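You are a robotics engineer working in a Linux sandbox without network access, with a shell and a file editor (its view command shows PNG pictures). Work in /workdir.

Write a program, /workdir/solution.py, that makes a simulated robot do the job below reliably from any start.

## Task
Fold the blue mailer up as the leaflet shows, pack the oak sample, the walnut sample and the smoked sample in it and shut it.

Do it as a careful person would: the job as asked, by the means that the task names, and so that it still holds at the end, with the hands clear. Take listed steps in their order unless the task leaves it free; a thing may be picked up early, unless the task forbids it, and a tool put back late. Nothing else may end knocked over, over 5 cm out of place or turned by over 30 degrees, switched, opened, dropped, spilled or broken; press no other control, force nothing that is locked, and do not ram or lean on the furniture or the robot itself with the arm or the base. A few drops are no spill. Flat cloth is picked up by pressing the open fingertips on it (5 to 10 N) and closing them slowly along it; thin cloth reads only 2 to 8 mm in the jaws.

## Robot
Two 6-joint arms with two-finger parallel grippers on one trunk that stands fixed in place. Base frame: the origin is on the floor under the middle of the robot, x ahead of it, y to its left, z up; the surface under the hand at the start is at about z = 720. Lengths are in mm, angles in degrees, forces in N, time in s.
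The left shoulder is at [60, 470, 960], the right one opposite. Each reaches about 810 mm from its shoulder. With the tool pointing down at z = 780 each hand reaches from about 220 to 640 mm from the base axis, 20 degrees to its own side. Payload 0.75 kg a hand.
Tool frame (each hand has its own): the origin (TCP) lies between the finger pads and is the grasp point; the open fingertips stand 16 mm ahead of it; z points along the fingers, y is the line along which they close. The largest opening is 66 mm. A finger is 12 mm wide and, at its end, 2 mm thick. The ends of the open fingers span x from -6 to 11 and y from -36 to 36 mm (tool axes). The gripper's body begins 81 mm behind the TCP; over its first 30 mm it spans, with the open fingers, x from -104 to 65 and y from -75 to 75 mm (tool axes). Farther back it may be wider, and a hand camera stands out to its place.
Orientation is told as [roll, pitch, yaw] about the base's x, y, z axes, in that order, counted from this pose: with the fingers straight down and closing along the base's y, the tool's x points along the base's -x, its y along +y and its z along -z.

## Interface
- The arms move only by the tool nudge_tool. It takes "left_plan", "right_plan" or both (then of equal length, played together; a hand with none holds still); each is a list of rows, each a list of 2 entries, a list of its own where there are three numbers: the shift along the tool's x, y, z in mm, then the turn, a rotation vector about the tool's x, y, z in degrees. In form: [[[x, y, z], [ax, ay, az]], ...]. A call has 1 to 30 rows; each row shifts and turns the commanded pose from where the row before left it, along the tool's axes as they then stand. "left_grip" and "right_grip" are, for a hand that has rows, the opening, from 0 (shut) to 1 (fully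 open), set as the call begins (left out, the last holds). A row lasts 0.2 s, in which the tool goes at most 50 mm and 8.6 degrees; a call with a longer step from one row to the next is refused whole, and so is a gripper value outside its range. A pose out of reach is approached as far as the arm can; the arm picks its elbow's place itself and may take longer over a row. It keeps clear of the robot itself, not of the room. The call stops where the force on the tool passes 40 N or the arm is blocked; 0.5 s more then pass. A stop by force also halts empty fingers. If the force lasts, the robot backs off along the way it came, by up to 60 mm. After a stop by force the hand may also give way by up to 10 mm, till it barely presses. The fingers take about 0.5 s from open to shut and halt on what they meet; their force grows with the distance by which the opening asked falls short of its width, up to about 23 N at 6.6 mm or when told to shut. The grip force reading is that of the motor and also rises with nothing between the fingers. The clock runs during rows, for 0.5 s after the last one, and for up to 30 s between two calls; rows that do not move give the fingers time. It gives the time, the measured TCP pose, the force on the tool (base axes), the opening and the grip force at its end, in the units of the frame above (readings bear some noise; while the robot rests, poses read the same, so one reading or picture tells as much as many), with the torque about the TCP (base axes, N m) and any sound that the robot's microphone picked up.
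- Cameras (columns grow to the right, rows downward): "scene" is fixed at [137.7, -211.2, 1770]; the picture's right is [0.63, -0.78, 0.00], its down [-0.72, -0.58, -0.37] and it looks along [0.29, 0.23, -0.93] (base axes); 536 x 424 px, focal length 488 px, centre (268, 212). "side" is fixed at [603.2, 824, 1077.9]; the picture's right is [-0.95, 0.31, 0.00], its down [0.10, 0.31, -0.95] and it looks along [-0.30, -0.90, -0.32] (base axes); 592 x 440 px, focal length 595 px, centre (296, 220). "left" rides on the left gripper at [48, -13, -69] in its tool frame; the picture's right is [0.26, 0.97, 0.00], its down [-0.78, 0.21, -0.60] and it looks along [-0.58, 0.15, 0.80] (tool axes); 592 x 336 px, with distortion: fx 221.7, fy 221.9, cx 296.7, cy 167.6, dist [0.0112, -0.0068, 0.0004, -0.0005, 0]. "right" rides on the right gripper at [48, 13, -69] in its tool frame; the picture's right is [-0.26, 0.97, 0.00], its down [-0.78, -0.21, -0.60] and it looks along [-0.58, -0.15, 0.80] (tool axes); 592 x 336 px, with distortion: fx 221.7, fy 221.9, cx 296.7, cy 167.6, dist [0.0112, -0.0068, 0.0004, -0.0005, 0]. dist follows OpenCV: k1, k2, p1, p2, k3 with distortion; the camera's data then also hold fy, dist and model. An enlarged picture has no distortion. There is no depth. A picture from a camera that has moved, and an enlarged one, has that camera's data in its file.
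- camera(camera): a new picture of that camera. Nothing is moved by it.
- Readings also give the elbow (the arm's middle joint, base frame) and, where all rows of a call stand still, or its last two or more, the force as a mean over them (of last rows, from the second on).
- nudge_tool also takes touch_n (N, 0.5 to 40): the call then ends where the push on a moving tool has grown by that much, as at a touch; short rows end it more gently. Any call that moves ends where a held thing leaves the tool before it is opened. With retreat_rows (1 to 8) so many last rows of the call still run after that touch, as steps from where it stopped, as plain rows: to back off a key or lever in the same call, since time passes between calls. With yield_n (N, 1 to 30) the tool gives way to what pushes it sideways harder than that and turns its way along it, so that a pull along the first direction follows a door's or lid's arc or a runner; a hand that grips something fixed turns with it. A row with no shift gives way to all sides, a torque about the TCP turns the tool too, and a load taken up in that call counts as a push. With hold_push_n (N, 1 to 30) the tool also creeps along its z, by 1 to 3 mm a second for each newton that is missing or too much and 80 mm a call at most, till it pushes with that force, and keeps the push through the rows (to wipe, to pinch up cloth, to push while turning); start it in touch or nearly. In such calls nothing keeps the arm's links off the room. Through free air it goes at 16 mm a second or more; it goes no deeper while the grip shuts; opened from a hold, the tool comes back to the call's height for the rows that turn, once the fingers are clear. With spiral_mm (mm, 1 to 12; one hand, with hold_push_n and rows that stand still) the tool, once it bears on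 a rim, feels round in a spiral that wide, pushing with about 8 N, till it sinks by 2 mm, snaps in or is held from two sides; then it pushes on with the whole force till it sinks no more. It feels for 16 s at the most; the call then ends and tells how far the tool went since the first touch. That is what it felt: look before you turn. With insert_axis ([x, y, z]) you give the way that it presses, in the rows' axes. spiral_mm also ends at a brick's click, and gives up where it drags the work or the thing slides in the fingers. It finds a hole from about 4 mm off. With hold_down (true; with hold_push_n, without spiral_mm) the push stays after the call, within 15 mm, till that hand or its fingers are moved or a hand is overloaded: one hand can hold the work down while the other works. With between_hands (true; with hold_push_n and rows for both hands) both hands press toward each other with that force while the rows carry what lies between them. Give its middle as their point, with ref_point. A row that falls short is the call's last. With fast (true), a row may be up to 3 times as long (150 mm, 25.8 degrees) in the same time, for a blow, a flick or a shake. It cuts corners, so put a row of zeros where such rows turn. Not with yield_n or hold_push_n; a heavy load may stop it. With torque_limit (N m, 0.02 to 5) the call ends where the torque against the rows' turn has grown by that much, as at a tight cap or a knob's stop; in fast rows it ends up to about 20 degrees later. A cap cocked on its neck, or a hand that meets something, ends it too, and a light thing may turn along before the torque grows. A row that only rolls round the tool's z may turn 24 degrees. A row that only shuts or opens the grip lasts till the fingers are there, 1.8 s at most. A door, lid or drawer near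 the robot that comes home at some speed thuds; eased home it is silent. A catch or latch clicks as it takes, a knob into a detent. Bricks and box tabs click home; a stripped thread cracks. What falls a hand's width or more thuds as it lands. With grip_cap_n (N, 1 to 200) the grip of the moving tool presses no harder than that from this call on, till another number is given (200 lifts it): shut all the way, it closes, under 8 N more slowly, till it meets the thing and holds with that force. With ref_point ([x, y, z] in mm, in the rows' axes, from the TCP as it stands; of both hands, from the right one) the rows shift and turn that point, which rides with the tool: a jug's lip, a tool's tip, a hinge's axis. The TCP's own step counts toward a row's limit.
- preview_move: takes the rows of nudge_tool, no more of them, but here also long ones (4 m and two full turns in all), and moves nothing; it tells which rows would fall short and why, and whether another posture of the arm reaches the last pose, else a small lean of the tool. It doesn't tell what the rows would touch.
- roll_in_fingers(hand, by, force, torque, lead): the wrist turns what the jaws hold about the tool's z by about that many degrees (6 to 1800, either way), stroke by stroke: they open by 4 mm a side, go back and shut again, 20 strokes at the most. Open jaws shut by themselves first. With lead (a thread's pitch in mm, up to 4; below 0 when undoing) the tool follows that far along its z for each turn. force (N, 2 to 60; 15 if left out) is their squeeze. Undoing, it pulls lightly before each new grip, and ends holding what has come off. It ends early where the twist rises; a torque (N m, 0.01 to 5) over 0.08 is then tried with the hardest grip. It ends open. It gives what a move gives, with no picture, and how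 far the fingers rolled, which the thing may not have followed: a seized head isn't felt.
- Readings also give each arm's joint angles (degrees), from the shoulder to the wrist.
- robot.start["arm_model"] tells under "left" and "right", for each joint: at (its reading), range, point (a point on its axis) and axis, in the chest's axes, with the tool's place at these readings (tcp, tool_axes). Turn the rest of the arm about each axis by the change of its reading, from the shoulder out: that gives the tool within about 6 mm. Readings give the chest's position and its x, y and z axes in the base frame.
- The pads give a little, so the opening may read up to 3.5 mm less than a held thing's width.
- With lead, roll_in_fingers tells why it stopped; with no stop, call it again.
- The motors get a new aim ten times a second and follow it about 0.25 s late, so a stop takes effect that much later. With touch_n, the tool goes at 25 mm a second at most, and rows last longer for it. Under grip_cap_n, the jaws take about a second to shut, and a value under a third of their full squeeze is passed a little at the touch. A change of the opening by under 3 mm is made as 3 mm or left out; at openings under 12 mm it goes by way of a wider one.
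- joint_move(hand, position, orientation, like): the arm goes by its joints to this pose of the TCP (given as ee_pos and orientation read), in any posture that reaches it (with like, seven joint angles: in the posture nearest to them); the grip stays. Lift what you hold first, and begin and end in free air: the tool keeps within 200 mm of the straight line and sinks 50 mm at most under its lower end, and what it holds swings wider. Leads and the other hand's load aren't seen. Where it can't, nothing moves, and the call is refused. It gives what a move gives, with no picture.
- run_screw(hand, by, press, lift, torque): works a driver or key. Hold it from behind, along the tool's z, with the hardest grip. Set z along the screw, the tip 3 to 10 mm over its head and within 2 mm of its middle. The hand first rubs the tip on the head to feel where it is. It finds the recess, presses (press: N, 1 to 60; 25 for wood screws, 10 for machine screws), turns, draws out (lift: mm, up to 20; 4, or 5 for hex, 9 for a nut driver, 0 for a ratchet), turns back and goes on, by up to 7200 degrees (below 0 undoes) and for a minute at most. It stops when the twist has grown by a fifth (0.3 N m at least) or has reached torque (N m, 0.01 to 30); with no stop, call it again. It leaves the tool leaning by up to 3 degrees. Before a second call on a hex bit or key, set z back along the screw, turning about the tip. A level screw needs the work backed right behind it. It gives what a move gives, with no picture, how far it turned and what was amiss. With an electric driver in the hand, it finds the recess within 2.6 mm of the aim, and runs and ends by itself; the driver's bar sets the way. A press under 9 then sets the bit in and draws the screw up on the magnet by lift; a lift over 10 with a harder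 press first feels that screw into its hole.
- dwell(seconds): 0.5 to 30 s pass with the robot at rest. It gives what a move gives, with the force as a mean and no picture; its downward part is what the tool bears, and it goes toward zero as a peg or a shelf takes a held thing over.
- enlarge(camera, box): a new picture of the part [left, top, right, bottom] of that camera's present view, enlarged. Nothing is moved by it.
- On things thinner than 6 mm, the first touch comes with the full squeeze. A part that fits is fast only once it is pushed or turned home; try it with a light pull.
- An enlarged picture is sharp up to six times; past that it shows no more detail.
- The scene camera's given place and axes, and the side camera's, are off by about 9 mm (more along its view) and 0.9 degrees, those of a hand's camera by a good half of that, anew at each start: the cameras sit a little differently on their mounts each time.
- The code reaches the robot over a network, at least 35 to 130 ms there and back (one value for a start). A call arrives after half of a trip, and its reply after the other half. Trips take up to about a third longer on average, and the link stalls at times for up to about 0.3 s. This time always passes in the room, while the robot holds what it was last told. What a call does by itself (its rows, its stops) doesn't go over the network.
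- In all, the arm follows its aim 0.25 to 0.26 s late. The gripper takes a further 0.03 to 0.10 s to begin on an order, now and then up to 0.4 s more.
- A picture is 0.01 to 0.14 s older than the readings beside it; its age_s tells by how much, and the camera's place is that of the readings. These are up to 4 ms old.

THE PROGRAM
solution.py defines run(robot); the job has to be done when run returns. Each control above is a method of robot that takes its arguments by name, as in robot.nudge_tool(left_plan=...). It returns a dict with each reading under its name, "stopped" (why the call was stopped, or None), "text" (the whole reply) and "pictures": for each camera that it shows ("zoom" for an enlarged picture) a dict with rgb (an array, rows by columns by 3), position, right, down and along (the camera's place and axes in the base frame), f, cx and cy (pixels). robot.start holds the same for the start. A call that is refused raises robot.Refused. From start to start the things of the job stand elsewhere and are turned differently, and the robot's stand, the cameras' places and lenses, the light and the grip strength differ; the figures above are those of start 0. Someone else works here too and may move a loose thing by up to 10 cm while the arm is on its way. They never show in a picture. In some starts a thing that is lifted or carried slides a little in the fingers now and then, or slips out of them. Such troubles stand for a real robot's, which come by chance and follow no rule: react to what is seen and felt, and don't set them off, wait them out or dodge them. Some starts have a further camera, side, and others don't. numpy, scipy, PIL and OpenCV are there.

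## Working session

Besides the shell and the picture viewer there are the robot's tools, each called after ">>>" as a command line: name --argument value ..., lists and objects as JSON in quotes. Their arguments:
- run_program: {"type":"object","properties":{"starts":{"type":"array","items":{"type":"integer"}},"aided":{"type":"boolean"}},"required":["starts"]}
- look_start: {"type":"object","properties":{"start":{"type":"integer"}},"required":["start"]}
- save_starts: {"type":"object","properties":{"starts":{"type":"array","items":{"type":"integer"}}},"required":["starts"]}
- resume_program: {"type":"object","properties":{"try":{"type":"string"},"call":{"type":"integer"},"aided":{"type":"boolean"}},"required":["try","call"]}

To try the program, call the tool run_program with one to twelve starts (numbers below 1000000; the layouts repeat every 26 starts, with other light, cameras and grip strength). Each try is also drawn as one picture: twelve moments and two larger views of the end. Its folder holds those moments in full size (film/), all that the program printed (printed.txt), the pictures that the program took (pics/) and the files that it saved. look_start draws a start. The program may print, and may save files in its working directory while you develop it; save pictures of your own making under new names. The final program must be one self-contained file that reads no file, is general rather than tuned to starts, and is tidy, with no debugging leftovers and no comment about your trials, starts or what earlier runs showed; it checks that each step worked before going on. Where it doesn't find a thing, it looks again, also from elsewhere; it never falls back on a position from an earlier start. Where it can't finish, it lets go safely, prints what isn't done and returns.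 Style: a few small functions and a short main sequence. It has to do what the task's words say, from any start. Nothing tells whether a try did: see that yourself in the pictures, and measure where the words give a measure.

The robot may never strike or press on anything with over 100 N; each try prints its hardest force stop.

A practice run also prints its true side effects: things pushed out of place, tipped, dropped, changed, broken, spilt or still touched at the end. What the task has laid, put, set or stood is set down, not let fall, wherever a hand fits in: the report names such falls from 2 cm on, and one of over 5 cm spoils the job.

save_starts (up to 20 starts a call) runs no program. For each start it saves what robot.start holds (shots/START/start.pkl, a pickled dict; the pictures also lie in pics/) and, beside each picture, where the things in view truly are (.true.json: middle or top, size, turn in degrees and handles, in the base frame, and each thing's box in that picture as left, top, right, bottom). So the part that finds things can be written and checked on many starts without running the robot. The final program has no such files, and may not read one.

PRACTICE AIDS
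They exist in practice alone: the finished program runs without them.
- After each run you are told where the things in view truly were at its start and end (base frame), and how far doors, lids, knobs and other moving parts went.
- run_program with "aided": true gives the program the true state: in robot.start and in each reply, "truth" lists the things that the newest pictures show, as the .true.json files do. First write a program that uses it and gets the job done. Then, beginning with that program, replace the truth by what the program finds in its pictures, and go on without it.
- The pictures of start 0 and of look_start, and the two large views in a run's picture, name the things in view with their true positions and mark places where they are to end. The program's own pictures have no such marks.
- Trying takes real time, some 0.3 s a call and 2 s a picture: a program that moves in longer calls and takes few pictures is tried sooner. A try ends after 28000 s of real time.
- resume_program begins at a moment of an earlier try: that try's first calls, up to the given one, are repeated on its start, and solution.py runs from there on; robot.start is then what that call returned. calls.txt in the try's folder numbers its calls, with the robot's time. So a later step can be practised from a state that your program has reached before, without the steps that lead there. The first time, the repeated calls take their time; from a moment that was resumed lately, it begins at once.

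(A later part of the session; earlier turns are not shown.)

```bash
cd /workdir && wc -l src/*.py && cat src/a_geometry.py src/b_arms.py src/c_card.py
```

```text
  106 src/a_geometry.py
  243 src/b_arms.py
   94 src/c_card.py
  328 src/d_vision.py
  106 src/e_eyes.py
  234 src/f_moves.py
  192 src/g_samples.py
  492 src/h_folding.py
   31 src/i_main.py
 1826 total
"""Fold the blue mailer as its leaflet shows, pack the three wood samples and shut it.

Lengths are in mm, angles in degrees, poses are 4 x 4 matrices. The mailer's frame lies on
the table under the middle of its floor: u to the right, v toward the lid, w up.
"""
from contextlib import suppress
from copy import copy
from functools import partial
from itertools import product

import cv2
import numpy as np
from scipy import ndimage
from scipy.optimize import least_squares, linear_sum_assignment
from scipy.spatial import cKDTree
from scipy.spatial.transform import Rotation

TABLE = 720.0
CARD = 3.0
HANDS = {"left": -1, "right": 1}


class Trouble(Exception):
    """A step that did not work."""


class Slip(Trouble):
    """The robot stopped because what lay between its fingers gave way."""


# ---------------------------------------------------------------- geometry

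def unit(vector):
    vector = np.asarray(vector, float)
    return vector / np.linalg.norm(vector)


def turn(vector):
    """The rotation matrix of a rotation vector in degrees."""
    return cv2.Rodrigues(np.radians(np.asarray(vector, float)))[0]


def turn_vector(matrix):
    return np.degrees(Rotation.from_matrix(matrix[:3, :3]).as_rotvec())


def pose(position=(0, 0, 0), rotation=np.eye(3)):
    matrix = np.eye(4)
    matrix[:3, :3], matrix[:3, 3] = rotation, position
    return matrix


def flat_pose(x, y, yaw, z=TABLE):
    return pose((x, y, z), turn((0, 0, yaw)))


def yaw_of(matrix):
    return np.degrees(np.arctan2(matrix[1, 0], matrix[0, 0]))


def hinge(point, axis, angle):
    rotation = turn(np.asarray(axis) * angle)
    return pose(point - rotation @ point, rotation)


def inverse(matrix):
    return np.linalg.inv(matrix)


def carry(matrix, points):
    return np.asarray(points, float) @ matrix[:3, :3].T + matrix[:3, 3]


def between(a, b, share):
    swing = turn_vector(a[:3, :3].T @ b[:3, :3])
    return pose(a[:3, 3] + (b[:3, 3] - a[:3, 3]) * share, a[:3, :3] @ turn(swing * share))


def gap(a, b):
    """Distance and angle between two poses."""
    return np.linalg.norm(a[:3, 3] - b[:3, 3]), np.linalg.norm(turn_vector(a[:3, :3].T @ b[:3, :3]))


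def wrap(angle, period=360):
    return (angle + period / 2) % period - period / 2


def heading(angle):
    return turn((0, 0, angle))[:, 0]


def shift(matrix, x=0.0, y=0.0, z=0.0):
    return pose((x, y, z)) @ matrix


def block(xs, ys, zs):
    return np.array([(x, y, z) for x in xs for y in ys for z in zs], float)


def inside(outline, points):
    """Which points of a plane lie within an outline."""
    a, b = outline[:, None], np.roll(outline, -1, axis=0)[:, None]
    spans = (a[..., 1] > points[:, 1]) != (b[..., 1] > points[:, 1])
    crossing = a[..., 0] + (points[:, 1] - a[..., 1]) * (b - a)[..., 0] / ((b - a)[..., 1] + 1e-9)
    return (spans & (crossing > points[:, 0])).sum(axis=0) % 2 == 1


# ---------------------------------------------------------------- the arms

TIP = pose((2.5, 0, 16))                                # middle of the fingertips' edge, from the TCP
JOINTS = [0, 1, 3, 4, 5, 6]                             # the readings that are real joints
FRICTION = np.array([0.25, 0.68, 0.42, 0.2, 0.25, 0.2])  # how far each joint trails its command
SOFTNESS = np.array([0.85, 0.29, 0.4, 2.5, 0.95, 3.5])   # how far each joint gives, degrees per N m
PACE = np.array([3.6, 3.6, 4.5, 7, 7, 7])                # degrees a row, for one joint alone
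OPENING = 66.0


class Arm:
    """One arm's model. Poses are those of the fingertips as they truly stand."""

    def __init__(self, name, start):
        model, chest = start["arm_model"][name], np.array(start["chest position"])
        self.name = name
        self.rest = np.array(model["at"])[JOINTS]
        self.limits = np.array(model["range"])[JOINTS]
        self.points = np.array(model["point"])[JOINTS] + chest
        self.axes = [unit(axis) for axis in np.array(model["axis"])[JOINTS]]
        tool_axes = Rotation.from_matrix(np.array(model["tool_axes"]).T).as_matrix()
        self.tool = pose(model["tcp"] + chest, tool_axes)
        self.offset = np.zeros(6)                       # true minus read joint angles
        self.lag = np.array([FRICTION, -FRICTION])      # read minus commanded, going down and going up
        self.read(start)
        self.mount = inverse(self.chain(self.joints)[0]) @ camera_pose(start["pictures"][name])
        self.adopt()

    def chain(self, joints):
        """The TCP's pose and the joints' points and axes."""
        motion, points, axes = np.eye(4), [], []
        for point, axis, angle in zip(self.points, self.axes, joints - self.rest):
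            points.append(carry(motion, point))
            axes.append(motion[:3, :3] @ axis)
            motion = motion @ hinge(point, axis, angle)
        return motion @ self.tool, np.array(points), np.array(axes)

    def solve(self, target, joints):
        """The joint angles near the given ones that put the TCP at the target, or None."""
        joints = np.array(joints, float)
        for _ in range(40):
            now, points, axes = self.chain(joints)
            error = np.r_[target[:3, 3] - now[:3, 3], turn_vector(target[:3, :3] @ now[:3, :3].T)]
            if np.abs(error).max() < 0.01:
                return joints
            jacobian = np.vstack([np.radians(np.cross(axes, now[:3, 3] - points).T), axes.T])
            step = np.linalg.solve(jacobian.T @ jacobian + 1e-4 * np.eye(6), jacobian.T @ error)
            joints += step * min(1, 15 / np.abs(step).max())
        return None

    def joints_for(self, tip, near):
        """The joint angles near the given ones for the fingertips, or None. The last roll may fall a little short."""
        joints = self.solve(tip @ inverse(TIP), near + self.offset)
        if joints is None:
            return None
        allowed = np.clip(joints - self.offset, self.limits[:, 0] + 2, self.limits[:, 1] - 2)
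        short = np.abs(joints - self.offset - allowed)
        return allowed if short[:5].max() < 0.01 and short[5] < 12 and allowed[2] > 18 else None

    def posture(self, tip):
        """The joint angles that put the fingertips there with the wrist bent its usual way, or None."""
        for roll in (-90, 0, 90):
            joints = self.solve(tip @ inverse(TIP), self.rest * (1, 1, 1, 0, 1, 0) + (0, 0, 0, 0, 0, roll))
            if joints is not None:
                if joints[4] < 0:
                    joints = joints * (1, 1, 1, 1, -1, 1) + (0, 0, 0, 180, 0, 180)
                joints = self.joints_for(tip, wrap(joints) - self.offset)
            if joints is not None:
                return joints
        return None

    def reaches(self, tip):
        joints = self.posture(tip)
        return joints is not None and joints[4] > 13

    def read(self, reply):
        angles = reply[self.name + "_orientation"]
        rotation = Rotation.from_euler("xyz", angles, degrees=True).as_matrix() @ np.diag([-1, 1, -1])
        coarse = np.array(reply[self.name + "_joint angles"])[JOINTS]
        fine = self.solve(pose(reply[self.name + "_ee_pos"], rotation), coarse)
        self.joints = coarse if fine is None or np.abs(fine - coarse).max() > 0.3 else fine
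        self.width = reply[self.name + "_width"]
        self.force = np.array(reply[self.name + "_contact_force"])

    def adopt(self):
        """Take the place where the arm stands as its goal and its command."""
        self.goal, self.command = self.joints.copy(), self.joints.copy()
        self.drive, self.trim, self.push = np.zeros(6), np.zeros(6), np.zeros(3)

    def tip(self, joints=None):
        return self.chain((self.joints if joints is None else joints) + self.offset)[0] @ TIP

    def aim(self):
        return self.tip(self.goal)

    def levers(self, joints):
        tool, points, axes = self.chain(joints)
        return np.cross(axes, (tool @ TIP)[:3, 3] - points)

    def step_to(self, joints, push):
        """The step that brings the joints there, leading each by what friction and the wanted push hold back."""
        self.drive = np.clip(self.drive + (joints - self.goal) / 0.06, -1, 1)
        self.trim *= np.exp(-np.abs(joints - self.goal))
        share = (self.drive + 1) / 2
        command = joints + self.trim - (self.lag[0] * (1 - share) + self.lag[1] * share)
        command += SOFTNESS * (self.levers(joints) @ push) / 1000
        step = inverse(self.chain(self.command)[0]) @ self.chain(command)[0]
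        self.goal, self.command, self.push = joints, command, push
        return step

    def learn(self):
        """Learn the joints' friction from what they, at rest in free air, miss of their goal."""
        for joint in np.flatnonzero(np.abs(self.drive) == 1):
            self.lag[int(self.drive[joint] > 0), joint] -= 0.15 * np.clip(self.goal - self.joints, -1, 1)[joint]

    def resync(self):
        """If the arm, at rest in free air, stands far off its goal, its command is not what it was taken for."""
        if np.abs(self.goal - self.joints).max() > 1.5:
            self.command = self.command + self.joints - self.goal
            self.goal = self.joints.copy()

    def correct(self):
        """Drive on the joints that are to blame for the fingertips' error."""
        levers = np.radians(np.linalg.norm(self.levers(self.joints), axis=1))
        miss = np.clip(self.goal - self.joints, -1, 1)
        for joint in np.flatnonzero(np.abs(miss) * levers > 0.5):
            if miss[joint] * self.drive[joint] > 0.99 * abs(miss[joint]):
                self.trim[joint] += 0.7 * miss[joint]
            else:
                self.drive[joint], self.trim[joint] = np.sign(miss[joint]), 0


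class Rig:
    """The robot: moves its fingertips along paths and takes pictures."""

    def __init__(self, robot):
        self.robot = robot
        self.arms = {name: Arm(name, robot.start) for name in HANDS}
        self.heard = ""

    def send(self, steps, grips, **options):
        """Play the hands' steps together, as rows that are short enough."""
        rows = {name: [] for name in steps}
        for together in zip(*steps.values()):
            parts = int(np.max([np.divide(gap(np.eye(4), step), (49, 8.4)) for step in together])) + 1
            for name, step in zip(steps, together):
                marks = [between(np.eye(4), step, part / parts) for part in range(parts + 1)]
                rows[name] += [[row[:3, 3].tolist(), turn_vector(row).tolist()]
                               for row in inverse(marks[:-1]) @ marks[1:]]
        for first in range(0, max(map(len, rows.values())), 30):
            arguments = {name + "_plan": own[first:first + 30] for name, own in rows.items()}
            arguments.update({name + "_grip": width / OPENING for name, width in grips.items()})
            self.take(self.robot.nudge_tool(**arguments, **options))

    def take(self, reply):
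        self.heard += reply["text"]
        for arm in self.arms.values():
            arm.read(reply)
        if reply["stopped"]:
            for arm in self.arms.values():
                arm.adopt()
            raise (Slip if "left the tool" in reply["stopped"] else Trouble)(reply["stopped"])

    def move(self, paths, speed=20.0, grips=None, pushes=None):
        """Take each hand through its poses, all hands in step; speed is in mm a row.

        pushes gives, for a hand, the force (N, base axes) that it is to put on the work at each pose.
        """
        paths = {name: np.reshape(path, (-1, 4, 4)) for name, path in paths.items()}
        pushes = {name: np.reshape((pushes or {}).get(name, arm.push), (-1, 3)) for name, arm in self.arms.items()}
        tracks = {name: [(self.arms[name].goal, self.arms[name].push)] for name in paths}
        last = {name: arm.aim() for name, arm in self.arms.items()}
        for index in range(max(len(path) for path in paths.values())):
            goals = {name: path[min(index, len(path) - 1)] for name, path in paths.items()}
            gaps = np.array([gap(last[name], goals[name]) for name in paths])
            count = int(np.ceil(max(gaps[:, 0].max() / speed, gaps[:, 1].max() / min(5, speed / 2), 0.5)))
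            for name, track in tracks.items():
                forces = np.linspace(track[-1][1], pushes[name][min(index, len(pushes[name]) - 1)], count + 1)
                for step in range(1, count + 1):
                    joints = self.arms[name].joints_for(between(last[name], goals[name], step / count), track[-1][0])
                    if joints is None:
                        raise Trouble(f"the {name} hand cannot reach {goals[name][:3, 3].round()}")
                    track.append((joints, forces[step]))
            last |= goals
        try:
            self.send({name: [self.arms[name].step_to(*step) for step in track[1:]]
                       for name, track in tracks.items()}, grips or {})
        except Slip:
            self.move(last, speed, grips, {name: push[-1] for name, push in pushes.items()})

    def travel(self, tips, grips=None):
        """Take hands through free air by their joints."""
        goals = {name: self.arms[name].posture(tip) for name, tip in tips.items()}
        if any(goal is None for goal in goals.values()):
            raise Trouble("a hand cannot reach its place")
        count = int(max(np.abs((goal - self.arms[name].goal) / PACE).sum() for name, goal in goals.items())) + 2
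        self.send({name: [self.arms[name].step_to(joints, np.zeros(3))
                          for joints in np.linspace(self.arms[name].goal, goal, count)[1:]]
                   for name, goal in goals.items()}, grips or {})

    def press(self, name, force):
        """From now on the hand pushes with this force (N, base axes) on what it touches."""
        arm = self.arms[name]
        self.move({name: [arm.aim()] * 2}, pushes={name: [(arm.push + force) / 2, force]})

    def insist(self, name, way, most):
        """Push harder along a way, with `most` N at the most, till the fingertips are at their goal."""
        arm = self.arms[name]
        give = np.radians(SOFTNESS) @ (arm.levers(arm.goal) @ way) ** 2 / 1000
        for _ in range(5):
            short, spare = (arm.aim() - arm.tip())[:3, 3] @ way, most - arm.push @ way
            if short < 0.8 or spare < 0.1:
                break
            self.press(name, arm.push + way * min(short / give, spare))

    def grip(self, widths, rows=3, **options):
        self.send({name: [np.eye(4)] * rows for name in widths}, widths, **options)

    def settle(self, *names, within=1.2):
        """Bring hands that are in free air exactly to their goals."""
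        for name in names:
            self.arms[name].learn()
        for _ in range(5):
            off = [self.arms[name] for name in names if gap(self.arms[name].tip(), self.arms[name].aim())[0] > within]
            if not off:
                return
            for arm in off:
                arm.correct()
            self.send({arm.name: [arm.step_to(arm.goal, arm.push)] for arm in off}, {})

    def picture(self, camera, box=None):
        if box is None:
            reply = self.robot.camera(camera=camera)
        else:
            reply = self.robot.enlarge(camera=camera, box=[float(edge) for edge in box])
        return next(iter(reply["pictures"].values()))


def camera_pose(picture):
    axes = np.column_stack([picture["right"], picture["down"], picture["along"]])
    return pose(picture["position"], Rotation.from_matrix(axes).as_matrix())


# ---------------------------------------------------------------- the mailer's shape

def across(half):
    """A whole outline from its right half."""
    return half + [(-u, v) for u, v in half[::-1]]


def lengthwise(half):
    """A whole outline from its far half."""
    return [(u, -v) for u, v in half] + half[::-1]


def cut_panels():
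    """name: (parent, a point of the crease, the way the panel lies from it, outline), all in the flat blank."""
    ear = [(85, 54.5), (128.7, 54.5), (132.3, 58), (132.3, 94.5), (107, 108.5), (85, 110.3)]
    wing = [(77, 115), (86.5, 116.5), (104, 126), (117, 139.6), (129.3, 157), (129.3, 188), (77, 206)]
    panels = {
        "floor": (None, (0, 0), (0, 1), across([(88.2, -51.5), (88.2, 51.5)])),
        "front": ("floor", (0, -51.5), (0, -1), across([(4, -103), (10.7, -112.8), (85, -112.8), (85, -51.5)])),
        "back": ("floor", (0, 51.5), (0, 1), across([(85, 51.5), (85, 112.4)])),
        "lid": ("back", (0, 112.4), (0, 1), across([(77, 112.4), (77, 212)])),
        "tuck": ("lid", (0, 212), (0, 1), across([(72.5, 212), (72.5, 249), (70, 259), (62.5, 266.5), (52.5, 269)])),
    }
    for hand, side in HANDS.items():
        for name, parent, crease, outline in (
                ("front ear", "front", 85, [(u, -v) for u, v in ear[::-1]]),
                ("back ear", "back", 85, ear),
                ("wing", "lid", 77, wing),
                ("outer", "floor", 88.2, lengthwise([(88.2, 52), (149.3, 53)])),
                ("top", hand + " outer", 149.3, lengthwise([(149.3, 49.3), (156.1, 49)])),
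                ("inner", hand + " top", 156.1, lengthwise([(156.1, 49), (215, 46)]))):
            panels[f"{hand} {name}"] = (parent, (side * crease, 0), (side, 0),
                                        [(side * u, v) for u, v in outline][::side])
    return {name: (parent, np.array([*point, CARD / 2]), np.array([*way, 0.0]), np.array(outline, float))
            for name, (parent, point, way, outline) in panels.items()}


PANELS = cut_panels()


def rim_samples(name, spacing=4.0):
    """Points round a panel's outline, their outward normals, and which of them lie on a cut edge."""
    outline, points, normals = PANELS[name][3], [], []
    for a, b in zip(outline, np.roll(outline, -1, axis=0)):
        count, way = int(np.linalg.norm(b - a) // spacing), unit(b - a)
        points += [(*(a + (b - a) * (step + 0.5) / count), 0) for step in range(count)]
        normals += [(way[1], -way[0], 0)] * count
    beyond = (np.array(points) + np.array(normals))[:, :2]
    joined = np.any([inside(outline, beyond) for *_, outline in PANELS.values()], axis=0)
    return np.array(points), np.array(normals), ~joined


RIMS = {name: rim_samples(name) for name in PANELS}


def hanging_on(name, apart=()):
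    """A panel and all that swing with it, but for those that hang on the panels named apart."""
    children = [child for child, (parent, *_) in PANELS.items() if parent == name and child not in apart]
    return [name] + [panel for child in children for panel in hanging_on(child, apart)]


class Mailer:
    """Where the mailer stands and how far each crease is folded."""

    def __init__(self, place, folds=None):
        self.place = place
        self.folds = dict.fromkeys(list(PANELS)[1:], 0.0) | (folds or {})

    def bent(self, folds):
        return Mailer(self.place, self.folds | folds)

    def frames(self):
        """For each panel, the matrix that takes points of the flat blank to the base frame."""
        frames = {"floor": self.place}
        for name, angle in self.folds.items():
            parent, point, way, _ = PANELS[name]
            frames[name] = frames[parent] @ hinge(point, (way[1], -way[0], 0), angle)
        return frames

    def covers(self, eye, points):
        """How far from the eye each ray through a point first meets card, as a share of the way to the point."""
        nearest = np.full(len(points), np.inf)
        for name, frame in self.frames().items():
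            start, ends = carry(inverse(frame), eye), carry(inverse(frame), points)
            share = ((CARD if start[2] > CARD / 2 else 0) - start[2]) / (ends[:, 2] - start[2] + 1e-9)
            hits = inside(PANELS[name][3], (start + share[:, None] * (ends - start))[:, :2])
            nearest = np.where(hits & (share > 0), np.minimum(nearest, share), nearest)
        return nearest

    def corners(self):
        """Each panel's outline in the base frame."""
        return [carry(frame, np.insert(PANELS[name][3], 2, CARD, axis=1)) for name, frame in self.frames().items()]
```

```bash
cd /workdir && cat src/d_vision.py src/e_eyes.py
```

```text
# ---------------------------------------------------------------- pictures

BEAM = block((0, 182), (-560, 560), (820, 880))         # the robot's own stand


def hand_hulls(width):
    """Convex parts of a hand, from its fingertips: the two fingers first."""
    fingers = [np.vstack([block((-6, 6), (0, 2), (0,)), block((-24, 25), (0, 27), (-50,)),
                          block((-30, 32), (3, 32), (-62, -97))]) * (1, side, 1) + (0, side * width / 2, 0)
               for side in (-1, 1)]
    return fingers + [block((-27, 27), (-75, 75), (-97, -122)), block((-30, 25), (-25, 25), (-122, -200)),
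                      block((-108, -30), (-24, 24), (-105, -165)), block((27, 63), (-25, 25), (-72, -115))]


def arm_hulls(arm):
    """Convex parts of a whole arm in the base frame."""
    points = arm.chain(arm.joints + arm.offset)[1]
    links = [np.vstack([points[a] + block(*[(-size, size)] * 3), points[b] + block(*[(-size, size)] * 3)])
             for a, b, size in ((1, 2, 70), (2, 3, 40), (3, 4, 32))]
    return [carry(arm.tip(), hull) for hull in hand_hulls(arm.width)] + links


def fill(hull):
    """Points all through a convex part."""
    shares = np.linspace(0, 1, 12)[:, None, None, None]
    return (hull[:, None] * shares + hull * (1 - shares)).reshape(-1, 3)


def level_grid(middle, half, step):
    """A square of points on a level plane: rows along y, columns along x."""
    steps = np.arange(-half, half + step / 2, step)
    return np.dstack(np.meshgrid(middle[0] + steps, middle[1] + steps, middle[2]))


class View:
    """A picture without distortion, with the true place of its camera and a mask of what the robot hides."""

    def __init__(self, picture, camera, hulls=(), margin=4):
        self.focal = np.array([picture["f"], picture.get("fy", picture["f"])])
        self.centre = np.array([picture["cx"], picture["cy"]]) - 0.5
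        self.camera = camera
        rgb = picture["rgb"]
        if "dist" in picture:
            matrix = np.array([[self.focal[0], 0, self.centre[0]], [0, self.focal[1], self.centre[1]], [0, 0, 1]])
            rgb = cv2.undistort(rgb, matrix, np.array(picture["dist"]))
        self.rgb = rgb.astype(np.float32)
        self.blue = 300 * (self.rgb[..., 2] - self.rgb[..., 0]) / (self.rgb[..., 2] + self.rgb[..., 0] + 40)
        self.hidden = np.ones(self.blue.shape, np.uint8)
        self.hidden[1:-1, 1:-1] = 0
        for hull in hulls:
            self.hide(hull)
        self.hidden = cv2.dilate(self.hidden, np.ones((2 * margin + 1,) * 2, np.uint8))

    def hide(self, hull):
        points = fill(hull)
        points = points[carry(inverse(self.camera), points)[:, 2] > 8]
        if len(points) > 2:
            cv2.fillConvexPoly(self.hidden, cv2.convexHull(self.pixels(points).astype(np.int32)), 1)

    def pixels(self, points, camera=None):
        local = carry(inverse(self.camera if camera is None else camera), points)
        return self.centre + self.focal * local[..., :2] / np.maximum(local[..., 2:], 1)

    def sample(self, image, pixels, outside=0):
        pixels = pixels.astype(np.float32)
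        return cv2.remap(image, pixels[..., 0], pixels[..., 1], cv2.INTER_LINEAR, borderValue=(outside,) * 4)

    def at(self, image, grid):
        """An image's values at a grid of points in the room, and which of these are seen."""
        pixels = self.pixels(grid)
        return self.sample(image, pixels), self.sample(self.hidden, pixels, 1) == 0


def finger_corners(view, arm):
    """The pixels of the open fingertips' inner corners on the camera's side, seen against the blue card."""
    blue = cv2.GaussianBlur(view.rgb[..., 2], (0, 0), 1)
    corners = []
    for side in (-1, 1):
        column, row = view.pixels(carry(arm.tip(), (6, side * arm.width / 2, 0))).astype(int)
        left, top = max(column - 75, 0), max(row - 75, 0)
        patch = blue[top:row + 75, left:column + 75].astype(np.uint8)
        labels, _ = ndimage.label(patch < cv2.threshold(patch, 0, 255, cv2.THRESH_OTSU)[0])
        rows, columns = np.nonzero(labels == np.bincount(labels.ravel(), minlength=2)[1:].argmax() + 1)
        lead = -0.6 * side * columns - 0.8 * rows
        foremost = lead > lead.max() - 0.7
        corners.append((left + columns[foremost].mean(), top + rows[foremost].mean()))
    return np.array(corners)


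# ---------------------------------------------------------------- seeing the mailer

class Edges:
    """Points of the panels' outlines that a view should show, matched to the edges of the blue in it."""

    def __init__(self, view, mailer, reach, names=PANELS):
        self.view, eye, frames = view, view.camera[:3, 3], mailer.frames()
        self.flat = {name: RIMS[name][0] + (0, 0, CARD * (carry(inverse(frames[name]), eye)[2] > CARD / 2))
                     for name in names}
        points = self.points(frames)
        normals = np.vstack([RIMS[name][1] @ frames[name][:3, :3].T for name in names])
        along = np.vstack([np.cross(RIMS[name][1], (0, 0, 1)) @ frames[name][:3, :3].T for name in names])
        pixels = view.pixels(points)
        way = view.pixels(points + along) - pixels
        self.normals = way[:, ::-1] * (1, -1) / (np.linalg.norm(way, axis=1, keepdims=True) + 1e-9)
        self.normals *= np.sign(((view.pixels(points + normals) - pixels) * self.normals).sum(axis=1, keepdims=True))
        depth = carry(inverse(view.camera), points)[:, 2]
        self.scale = np.maximum(depth, 20) / view.focal[0]
        outward = (self.normals @ view.camera[:3, :2].T) * np.maximum(2 * self.scale, 4)[:, None]
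        facing = (normals * (eye - points)).sum(axis=1) / np.linalg.norm(eye - points, axis=1)
        brown = np.concatenate([RIMS[name][2] for name in names]) & (CARD * facing > np.maximum(self.scale, 1))
        self.shown = ((depth > 25) & (np.linalg.norm(way, axis=1) * self.scale > 0.3)
                      & (view.sample(view.hidden, pixels[None], 1)[0] == 0)
                      & (mailer.covers(eye, points - 0.3 * normals) > 1 - 2.5 / np.maximum(depth, 25))
                      & (brown | np.isinf(mailer.covers(eye, points + outward))))
        offsets, strength = self.search(pixels, reach / self.scale)
        self.found = self.shown & (strength > 7)
        self.targets = pixels + offsets[:, None] * self.normals

    def points(self, frames):
        return np.vstack([carry(frames[name], flat) for name, flat in self.flat.items()])

    def search(self, pixels, reach):
        """Along each normal, how far off the blue falls most steeply, and how steeply."""
        reach = np.clip(reach, 2, 60)[:, None]
        steps = np.arange(-reach.max() - 4, reach.max() + 4, 0.5)
        lines = pixels[:, None] + steps[:, None] * self.normals[:, None]
        fall = -2 * ndimage.gaussian_filter1d(self.view.sample(self.view.blue, lines), 2.5, axis=1, order=1)
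        fall *= self.view.sample(self.view.hidden, lines, 1) == 0
        peaks = (fall > np.roll(fall, 1, axis=1)) & (fall >= np.roll(fall, -1, axis=1)) & (np.abs(steps) <= reach)
        best = (peaks * fall * np.exp(-0.5 * (steps / reach) ** 2)).argmax(axis=1).clip(1, len(steps) - 2)
        before, peak, after = (fall[np.arange(len(best)), best + step] for step in (-1, 0, 1))
        fine = np.clip((before - after) / (2 * (before - 2 * peak + after) - 1e-6), -1, 1)
        real = (before > 0) & (after > 0) & peaks[np.arange(len(best)), best]
        return steps[best] + 0.5 * fine, np.where(real, 2 * peak, 0)

    def misses(self, frames, camera=None, drift=(0, 0)):
        """How far, in mm, each matched point lies from its edge, if the picture has drifted by so many mm."""
        offsets = self.view.pixels(self.points(frames)[self.found], camera) - self.targets[self.found]
        return ((offsets * self.scale[self.found, None] + drift) * self.normals[self.found]).sum(axis=1)

    def tally(self, frames, within=2.0):
        """How many points lie on an edge, and how many should."""
        return np.array([np.exp(-(self.misses(frames) / within) ** 4).sum(), self.shown.sum()])


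def robust(misses, scale):
    return misses / (scale + np.abs(misses) / 2)


def shifted(matrix, change, pivot):
    """A pose shifted by change[:3] and turned about the pivot by change[3:]."""
    return pose(change[:3]) @ hinge(pivot, change[3:], 1) @ matrix


def locate_camera(view, mailer, pivot, slack):
    """Move a view's camera till it sees the mailer's outline where the picture has it. Tells how well it does."""
    first, change, frames = view.camera, np.zeros(6), mailer.frames()
    prior = np.repeat(slack, 3)
    for reach in np.geomspace(3 * slack[0], 2, 7):
        edges = Edges(view, mailer, reach)
        change = least_squares(lambda x: np.r_[robust(edges.misses(frames, shifted(first, x, pivot)), reach / 4),
                                               x / prior], change, max_nfev=8).x
        view.camera = shifted(first, change, pivot)
    matched, shown = Edges(view, mailer, 3).tally(frames)
    return matched / shown if matched > 40 else 0.0


def search_mailer(view, guess, distance, swing, step=4.0):
    """The place, within a distance and a swing of the guess, where the mailer best covers the blue in a view."""
    eye, middle, half = view.camera[:3, 3], guess.place[:3, 3] + (0, 0, CARD), 80
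    grid = level_grid(middle, step * (distance // step + half), step)
    blue, seen = view.at(cv2.GaussianBlur(view.blue, (0, 0), 0.7), grid)
    table = np.percentile(blue[seen], 30) if seen.any() else 0
    evidence, best = (np.clip((blue - table - 30) / 12, -1, 1) * seen).astype(np.float32), (-np.inf,)
    for yaw in yaw_of(guess.place) + np.arange(-swing, swing + 1, 3):
        shape = np.zeros((2 * half + 1,) * 2, np.float32)
        for corners in Mailer(flat_pose(*middle[:2], yaw), guess.folds).corners():
            cast = eye + (corners - eye) * (eye[2] - middle[2]) / (eye[2] - corners[:, 2:])
            cv2.fillPoly(shape, [np.round((cast - middle)[:, :2] / step + half).astype(np.int32)], 1)
        _, score, _, (column, row) = cv2.minMaxLoc(cv2.matchTemplate(evidence, shape, cv2.TM_CCORR))
        best = max(best, (score, *grid[row + half, column + half, :2], yaw))
    return Mailer(flat_pose(*best[1:]), guess.folds)


def refine(views, guess, names, reach, locked=()):
    """Fit the mailer's place and the named panels' creases to the views, whose cameras drift till they agree."""
    creases = [name for name in names if name != "floor" and name not in locked]
    start = np.r_[guess.place[:2, 3], yaw_of(guess.place), [guess.folds[name] for name in creases],
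                  np.zeros(2 * len(views))]
    slack = np.r_[15, 15, 4, [3] * len(creases), [1.0] * 2 * len(views)]

    def mailer(x):
        return Mailer(flat_pose(*x[:3]), guess.folds | dict(zip(creases, x[3:])))

    def misses(x, edges, scale):
        frames, drifts = mailer(x).frames(), x[3 + len(creases):].reshape(-1, 2)
        return np.concatenate([0.5 * robust(own.misses(frames, drift=drift), scale)
                               for own, drift in zip(edges, drifts)] + [(x - start) / slack])

    best = start
    for near in np.geomspace(reach, 3, int(np.log(reach / 3) / 0.45) + 2):
        edges = [Edges(view, mailer(best), near, names) for view in views]
        best = least_squares(misses, best, max_nfev=5, x_scale=slack, args=(edges, near / 4)).x
    for view, drift in zip(views, best[3 + len(creases):].reshape(-1, 2)):
        view.camera = view.camera @ pose((*-drift, 0))
    return mailer(best)


def tally(views, mailer, names=PANELS, within=2.5):
    """How many points of the named panels' outlines lie on an edge in the views, and how many should."""
    return sum(Edges(view, mailer, 1.5 * within, names).tally(mailer.frames(), within) for view in views)


def support(views, mailer, names=PANELS, within=2.5):
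    return tally(views, mailer, names, within) @ (1, -0.4)


def scan_crease(views, mailer, name, panels, low, high):
    """Fold a crease to the angle between low and high at which the given panels best meet the edges in the views."""
    _, pivot, way, _ = PANELS[name]
    radius = max(((PANELS[panel][3] - pivot[:2]) @ way[:2]).max() for panel in panels)
    angles = np.arange(low, min(high, 93) if name == "lid" else high, np.degrees(3.5 / max(radius, 50)))
    return mailer.bent({name: max(angles, key=lambda angle: support(views, mailer.bent({name: angle}), panels, 3)
                                  - 0.02 * abs(angle - mailer.folds[name]))})


def fit_mailer(views, guess, loose, locked, distance):
    """The views, made to agree, and the mailer that they show. loose gives, for some creases, a span of angles."""
    fits = []
    for start in (guess, search_mailer(views[0], guess, distance, distance / 4)):
        own = [copy(view) for view in views]
        mailer = refine(own, start, hanging_on("floor", loose), 10, locked)
        for name in (name for name in PANELS if name in loose):
            mailer = scan_crease(own, mailer, name, hanging_on(name, loose), *loose[name])
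        fits.append((own, refine(own, mailer, list(PANELS), 7, locked)))
        matched, shown = tally(*fits[-1])
        if matched > 0.85 * shown:
            break
    return max(fits, key=lambda fit: support(*fit))


# ---------------------------------------------------------------- seeing the samples

# Each wood against the table: brightness, red over green and green over blue as logarithms, and their spread.
WOODS = {"oak": ((0.37, 0.07, 0.25), (0.13, 0.1, 0.18)),
         "walnut": ((-0.15, 0.32, 0.22), (0.2, 0.07, 0.09)),
         "smoked": ((-0.25, 0.12, 0.09), (0.2, 0.045, 0.05))}
SAMPLE = np.array([84.0, 40.0, 16.0])
LABEL = (19.5, 36, 23)                                  # its middle along the sample, its length and its width


def edge_field(view, grid):
    """At each point of a level grid, the way of the edge that is seen there, as a vector at twice its angle."""
    rgb, seen = view.at(cv2.GaussianBlur(view.rgb, (0, 0), 0.6), grid)
    step = grid[0, 1, 0] - grid[0, 0, 0]
    shades = cv2.GaussianBlur(np.log(rgb + 20), (0, 0), max(0.6, 1.2 / step))
    down, right = np.gradient(shades, axis=(0, 1)) / np.float32(max(step, 1.5) ** 0.5 * step ** 0.5)
    field = np.dstack([(right ** 2 - down ** 2).mean(axis=2), (2 * right * down).mean(axis=2)])
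    return field * (seen / ((right ** 2 + down ** 2).mean(axis=2) + 0.012 ** 2))[..., None], seen


def sample_pattern(yaw, step):
    """The edge field of a sample's top with its label, which counts for half as much."""
    half = int(52 / step)
    x, y, _ = (level_grid((0, 0, 0), half * step, step) @ turn((0, 0, yaw))).transpose(2, 0, 1)
    pattern = np.zeros(x.shape)
    for middle, length, width, weight in ((0, *SAMPLE[:2], 1), (*LABEL, 0.5)):
        along, aside = np.abs(x - middle) - length / 2, np.abs(y) - width / 2
        pattern += weight * (np.clip(1 - np.abs(along) / step, 0, 1) * (aside < -2) * 1.5
                             - np.clip(1 - np.abs(aside) / step, 0, 1) * (along < -2))
    return (pattern[..., None] * heading(2 * yaw)[:2] / np.abs(pattern).sum()).astype(np.float32)


def match_samples(view, middle, half, step, yaws):
    """Poses of sample tops on a level square, each with how well it fits (1 at most), the best first."""
    grid = level_grid(middle, half + int(52 / step) * step, step)
    field = edge_field(view, grid)[0].astype(np.float32)
    scores = np.array([cv2.matchTemplate(field, sample_pattern(yaw, step), cv2.TM_CCORR) for yaw in yaws])
    best, rim = scores.max(axis=0), int(52 / step)
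    peaks = np.argwhere((best == ndimage.maximum_filter(best, int(50 / step))) & (best > 0.3))
    return sorted(((best[row, column], flat_pose(*grid[row + rim, column + rim, :2],
                                                 yaws[scores[:, row, column].argmax()], middle[2]))
                   for row, column in peaks), key=lambda peak: -peak[0])


def wood_costs(view, top):
    """How unlike each wood a sample's top looks, against what lies round it."""
    wood, around = (np.log(np.median(view.at(view.rgb, carry(top, points)[None])[0][0], axis=0) + 5) for points in (
        block(range(-34, -5, 4), range(-12, 13, 4), (0,)), block(range(-60, 61, 6), (-36, 36), (0,))))
    red, green, blue = wood - around
    return np.array([0.5 * np.sum((((green, red - green, green - blue) - np.array(usual)) / spread) ** 2)
                     for usual, spread in WOODS.values()])


def find_samples(views, woods):
    """The tops of those of the named samples that the views show on the table."""
    matches = sorted(((score, top, view) for view in views for y in (-260, 260) for score, top in
                      match_samples(view, (430, y, TABLE + SAMPLE[2]), 260, 2.5, np.arange(0, 360, 7.5))
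                      if score > 0.5), key=lambda match: -match[0])
    tops, costs = [], []
    for score, top, view in matches:
        cost = wood_costs(view, top)[[list(WOODS).index(wood) for wood in woods]] - 25 * (score - 0.5)
        if cost.min() < 5 and all(gap(top, other)[0] > 42 for other in tops):
            tops.append(top)
            costs.append(np.minimum(cost, 5))
    pairs = zip(*linear_sum_assignment(np.reshape(costs, (-1, len(woods)))))
    return {woods[column]: tops[row] for row, column in pairs if costs[row][column] < 5}


def measure_sample(view, top, distance):
    """The exact pose of a sample's top that lies within a distance of the given one, or None."""
    matches = [match for score, match in match_samples(view, top[:3, 3], distance, 2.5, np.arange(0, 360, 7.5))
               if score > 0.5]
    if not matches:
        return None
    rough = min(matches, key=lambda match: gap(match, top)[0])
    fine = match_samples(view, rough[:3, 3], 5, 1.0, yaw_of(rough) + np.arange(-6, 6.1, 1.5))
    return fine[0][1] if fine else rough


def bare_room(views, grid):
    """For each point of a grid on the table, how far round it the views show the table to be bare."""
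    bare = np.zeros(grid.shape[:2], bool)
    for view in views:
        field, seen = edge_field(view, grid)
        bare |= ndimage.binary_erosion(seen & (np.linalg.norm(field, axis=2) < 0.75), iterations=3)
    return ndimage.distance_transform_edt(bare) * (grid[0, 1, 0] - grid[0, 0, 0])

# ---------------------------------------------------------------- knowing where things are

class Eyes:
    """Calibrates the arms and cameras on the mailer, and keeps track of it."""

    def __init__(self, rig):
        self.rig = rig
        picture = rig.robot.start["pictures"]["scene"]
        self.scene = View(picture, camera_pose(picture))
        self.mailer = Mailer(flat_pose(350, 0, -90))
        self.sightings = []
        self.locked = set()                             # creases that can no longer move

    def view(self, camera, box=None):
        picture = self.rig.picture(camera, box)
        arms = self.rig.arms
        hulls = [BEAM] + [hull for arm in arms.values() if arm.name != camera for hull in arm_hulls(arm)]
        if camera == "scene":
            return View(picture, self.scene.camera, hulls, margin=int(picture["f"] / 90))
        arm = arms[camera]
        return View(picture, arm.tip() @ inverse(TIP) @ arm.mount, hulls + arm_hulls(arm)[:2])

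    def overview(self, mailers, margin):
        """The scene camera's view, enlarged round the given mailers and a margin."""
        corners = np.vstack([corners for mailer in mailers for corners in mailer.corners()])
        pixels = self.scene.pixels(corners[:, None] + block(*[(-margin, margin)] * 2, (0,))).reshape(-1, 2)
        box = np.clip([pixels.min(axis=0), pixels.max(axis=0)], 0, self.scene.blue.shape[::-1])
        return self.view("scene", box.ravel().round())

    def find_blank(self):
        """Search the whole table for the flat blank. Gives the view that shows it, or None."""
        view = self.view("scene")
        rough = search_mailer(view, Mailer(flat_pose(350, 0, -90)), 360, 180)
        self.mailer = Mailer(refine([view], rough, list(PANELS), 12).place)
        matched, shown = tally([view], self.mailer, within=5)
        return view if matched > max(60, 0.6 * shown) else None

    def find_fingertips(self, name):
        """Measure where the open fingertips stand before the hand's camera."""
        arm = self.rig.arms[name]
        view = self.view(name, (166, 36, 426, 186))
        pixels = finger_corners(view, arm)
        corners = carry(TIP, [(6, side * arm.width / 2, 0) for side in (-1, 1)])
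        centre = corners.mean(axis=0)

        def misses(change):
            seen = view.pixels(corners, shifted(arm.mount, change, centre))
            return np.r_[(seen - pixels).ravel(), change[:3] / 20, change[3:]]

        fit = least_squares(misses, np.zeros(6))
        if np.linalg.norm(fit.x[:3]) > 28 or np.abs(fit.fun).max() > 3:
            return False
        arm.mount = shifted(arm.mount, fit.x, centre)
        self.calibrate()
        return True

    def sight(self, name):
        """Note where a hand truly stands over the flat blank, for the calibration."""
        arm, view, slack = self.rig.arms[name], self.view(name), (5, 2)
        if not any(sighting[0] == name for sighting in self.sightings):
            view.camera = self.mailer.place @ inverse(search_mailer(view, self.mailer, 80, 12).place) @ view.camera
            slack = (12, 4)
        if locate_camera(view, self.mailer, arm.tip()[:3, 3], slack) < 0.7:
            return False
        self.sightings.append((name, arm.joints.copy(), inverse(self.mailer.place) @ view.camera))
        self.calibrate()
        return True

    def calibrate(self):
        """Fit the joints' offsets and the blank's place to all sightings. Tells how far off the fingertips remain."""
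        arms, place = self.rig.arms, self.mailer.place
        start = np.array([*place[:2, 3], yaw_of(place)])

        def misses(x):
            offsets = dict(zip(arms, x[3:].reshape(2, 6)))
            result = [(x[:3] - start) / (8, 8, 2), x[3:] / np.tile((1.5, 0.5, 0.5, 3, 3, 3), 2)]
            for name, joints, seen in self.sightings:
                model = arms[name].chain(joints + offsets[name])[0] @ TIP
                actual = flat_pose(*x[:3]) @ seen @ inverse(arms[name].mount) @ TIP
                result += [(actual[:3, 3] - model[:3, 3]) / 0.7, turn_vector(actual[:3, :3] @ model[:3, :3].T) / 0.5]
            return np.concatenate(result)

        fit = least_squares(misses, np.r_[start, np.ravel([arm.offset for arm in arms.values()])], loss="soft_l1")
        self.mailer.place = flat_pose(*fit.x[:3])
        for arm, offset in zip(arms.values(), fit.x[3:].reshape(2, 6)):
            arm.offset = offset
        return 0.7 * np.linalg.norm(fit.fun[15:].reshape(-1, 6)[:, :3], axis=1)

    def follow(self, views, guess, loose, distance):
        """Take the mailer to be as the views show it, if they show it and its first loose crease well."""
        views, mailer = fit_mailer(views, guess, loose, self.locked, distance)
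        matched, shown = tally(views, mailer)
        if matched < max(50, 0.6 * shown):
            return False
        for rank, name in enumerate(loose):
            matched, shown = tally(views, mailer, hanging_on(name, loose))
            if matched < (0.4 * shown - 3 if rank else max(6, 0.4 * shown)):
                return False
        self.mailer = mailer
        return True

    def lock(self, folds):
        self.mailer = self.mailer.bent(folds)
        self.locked |= set(folds)
```

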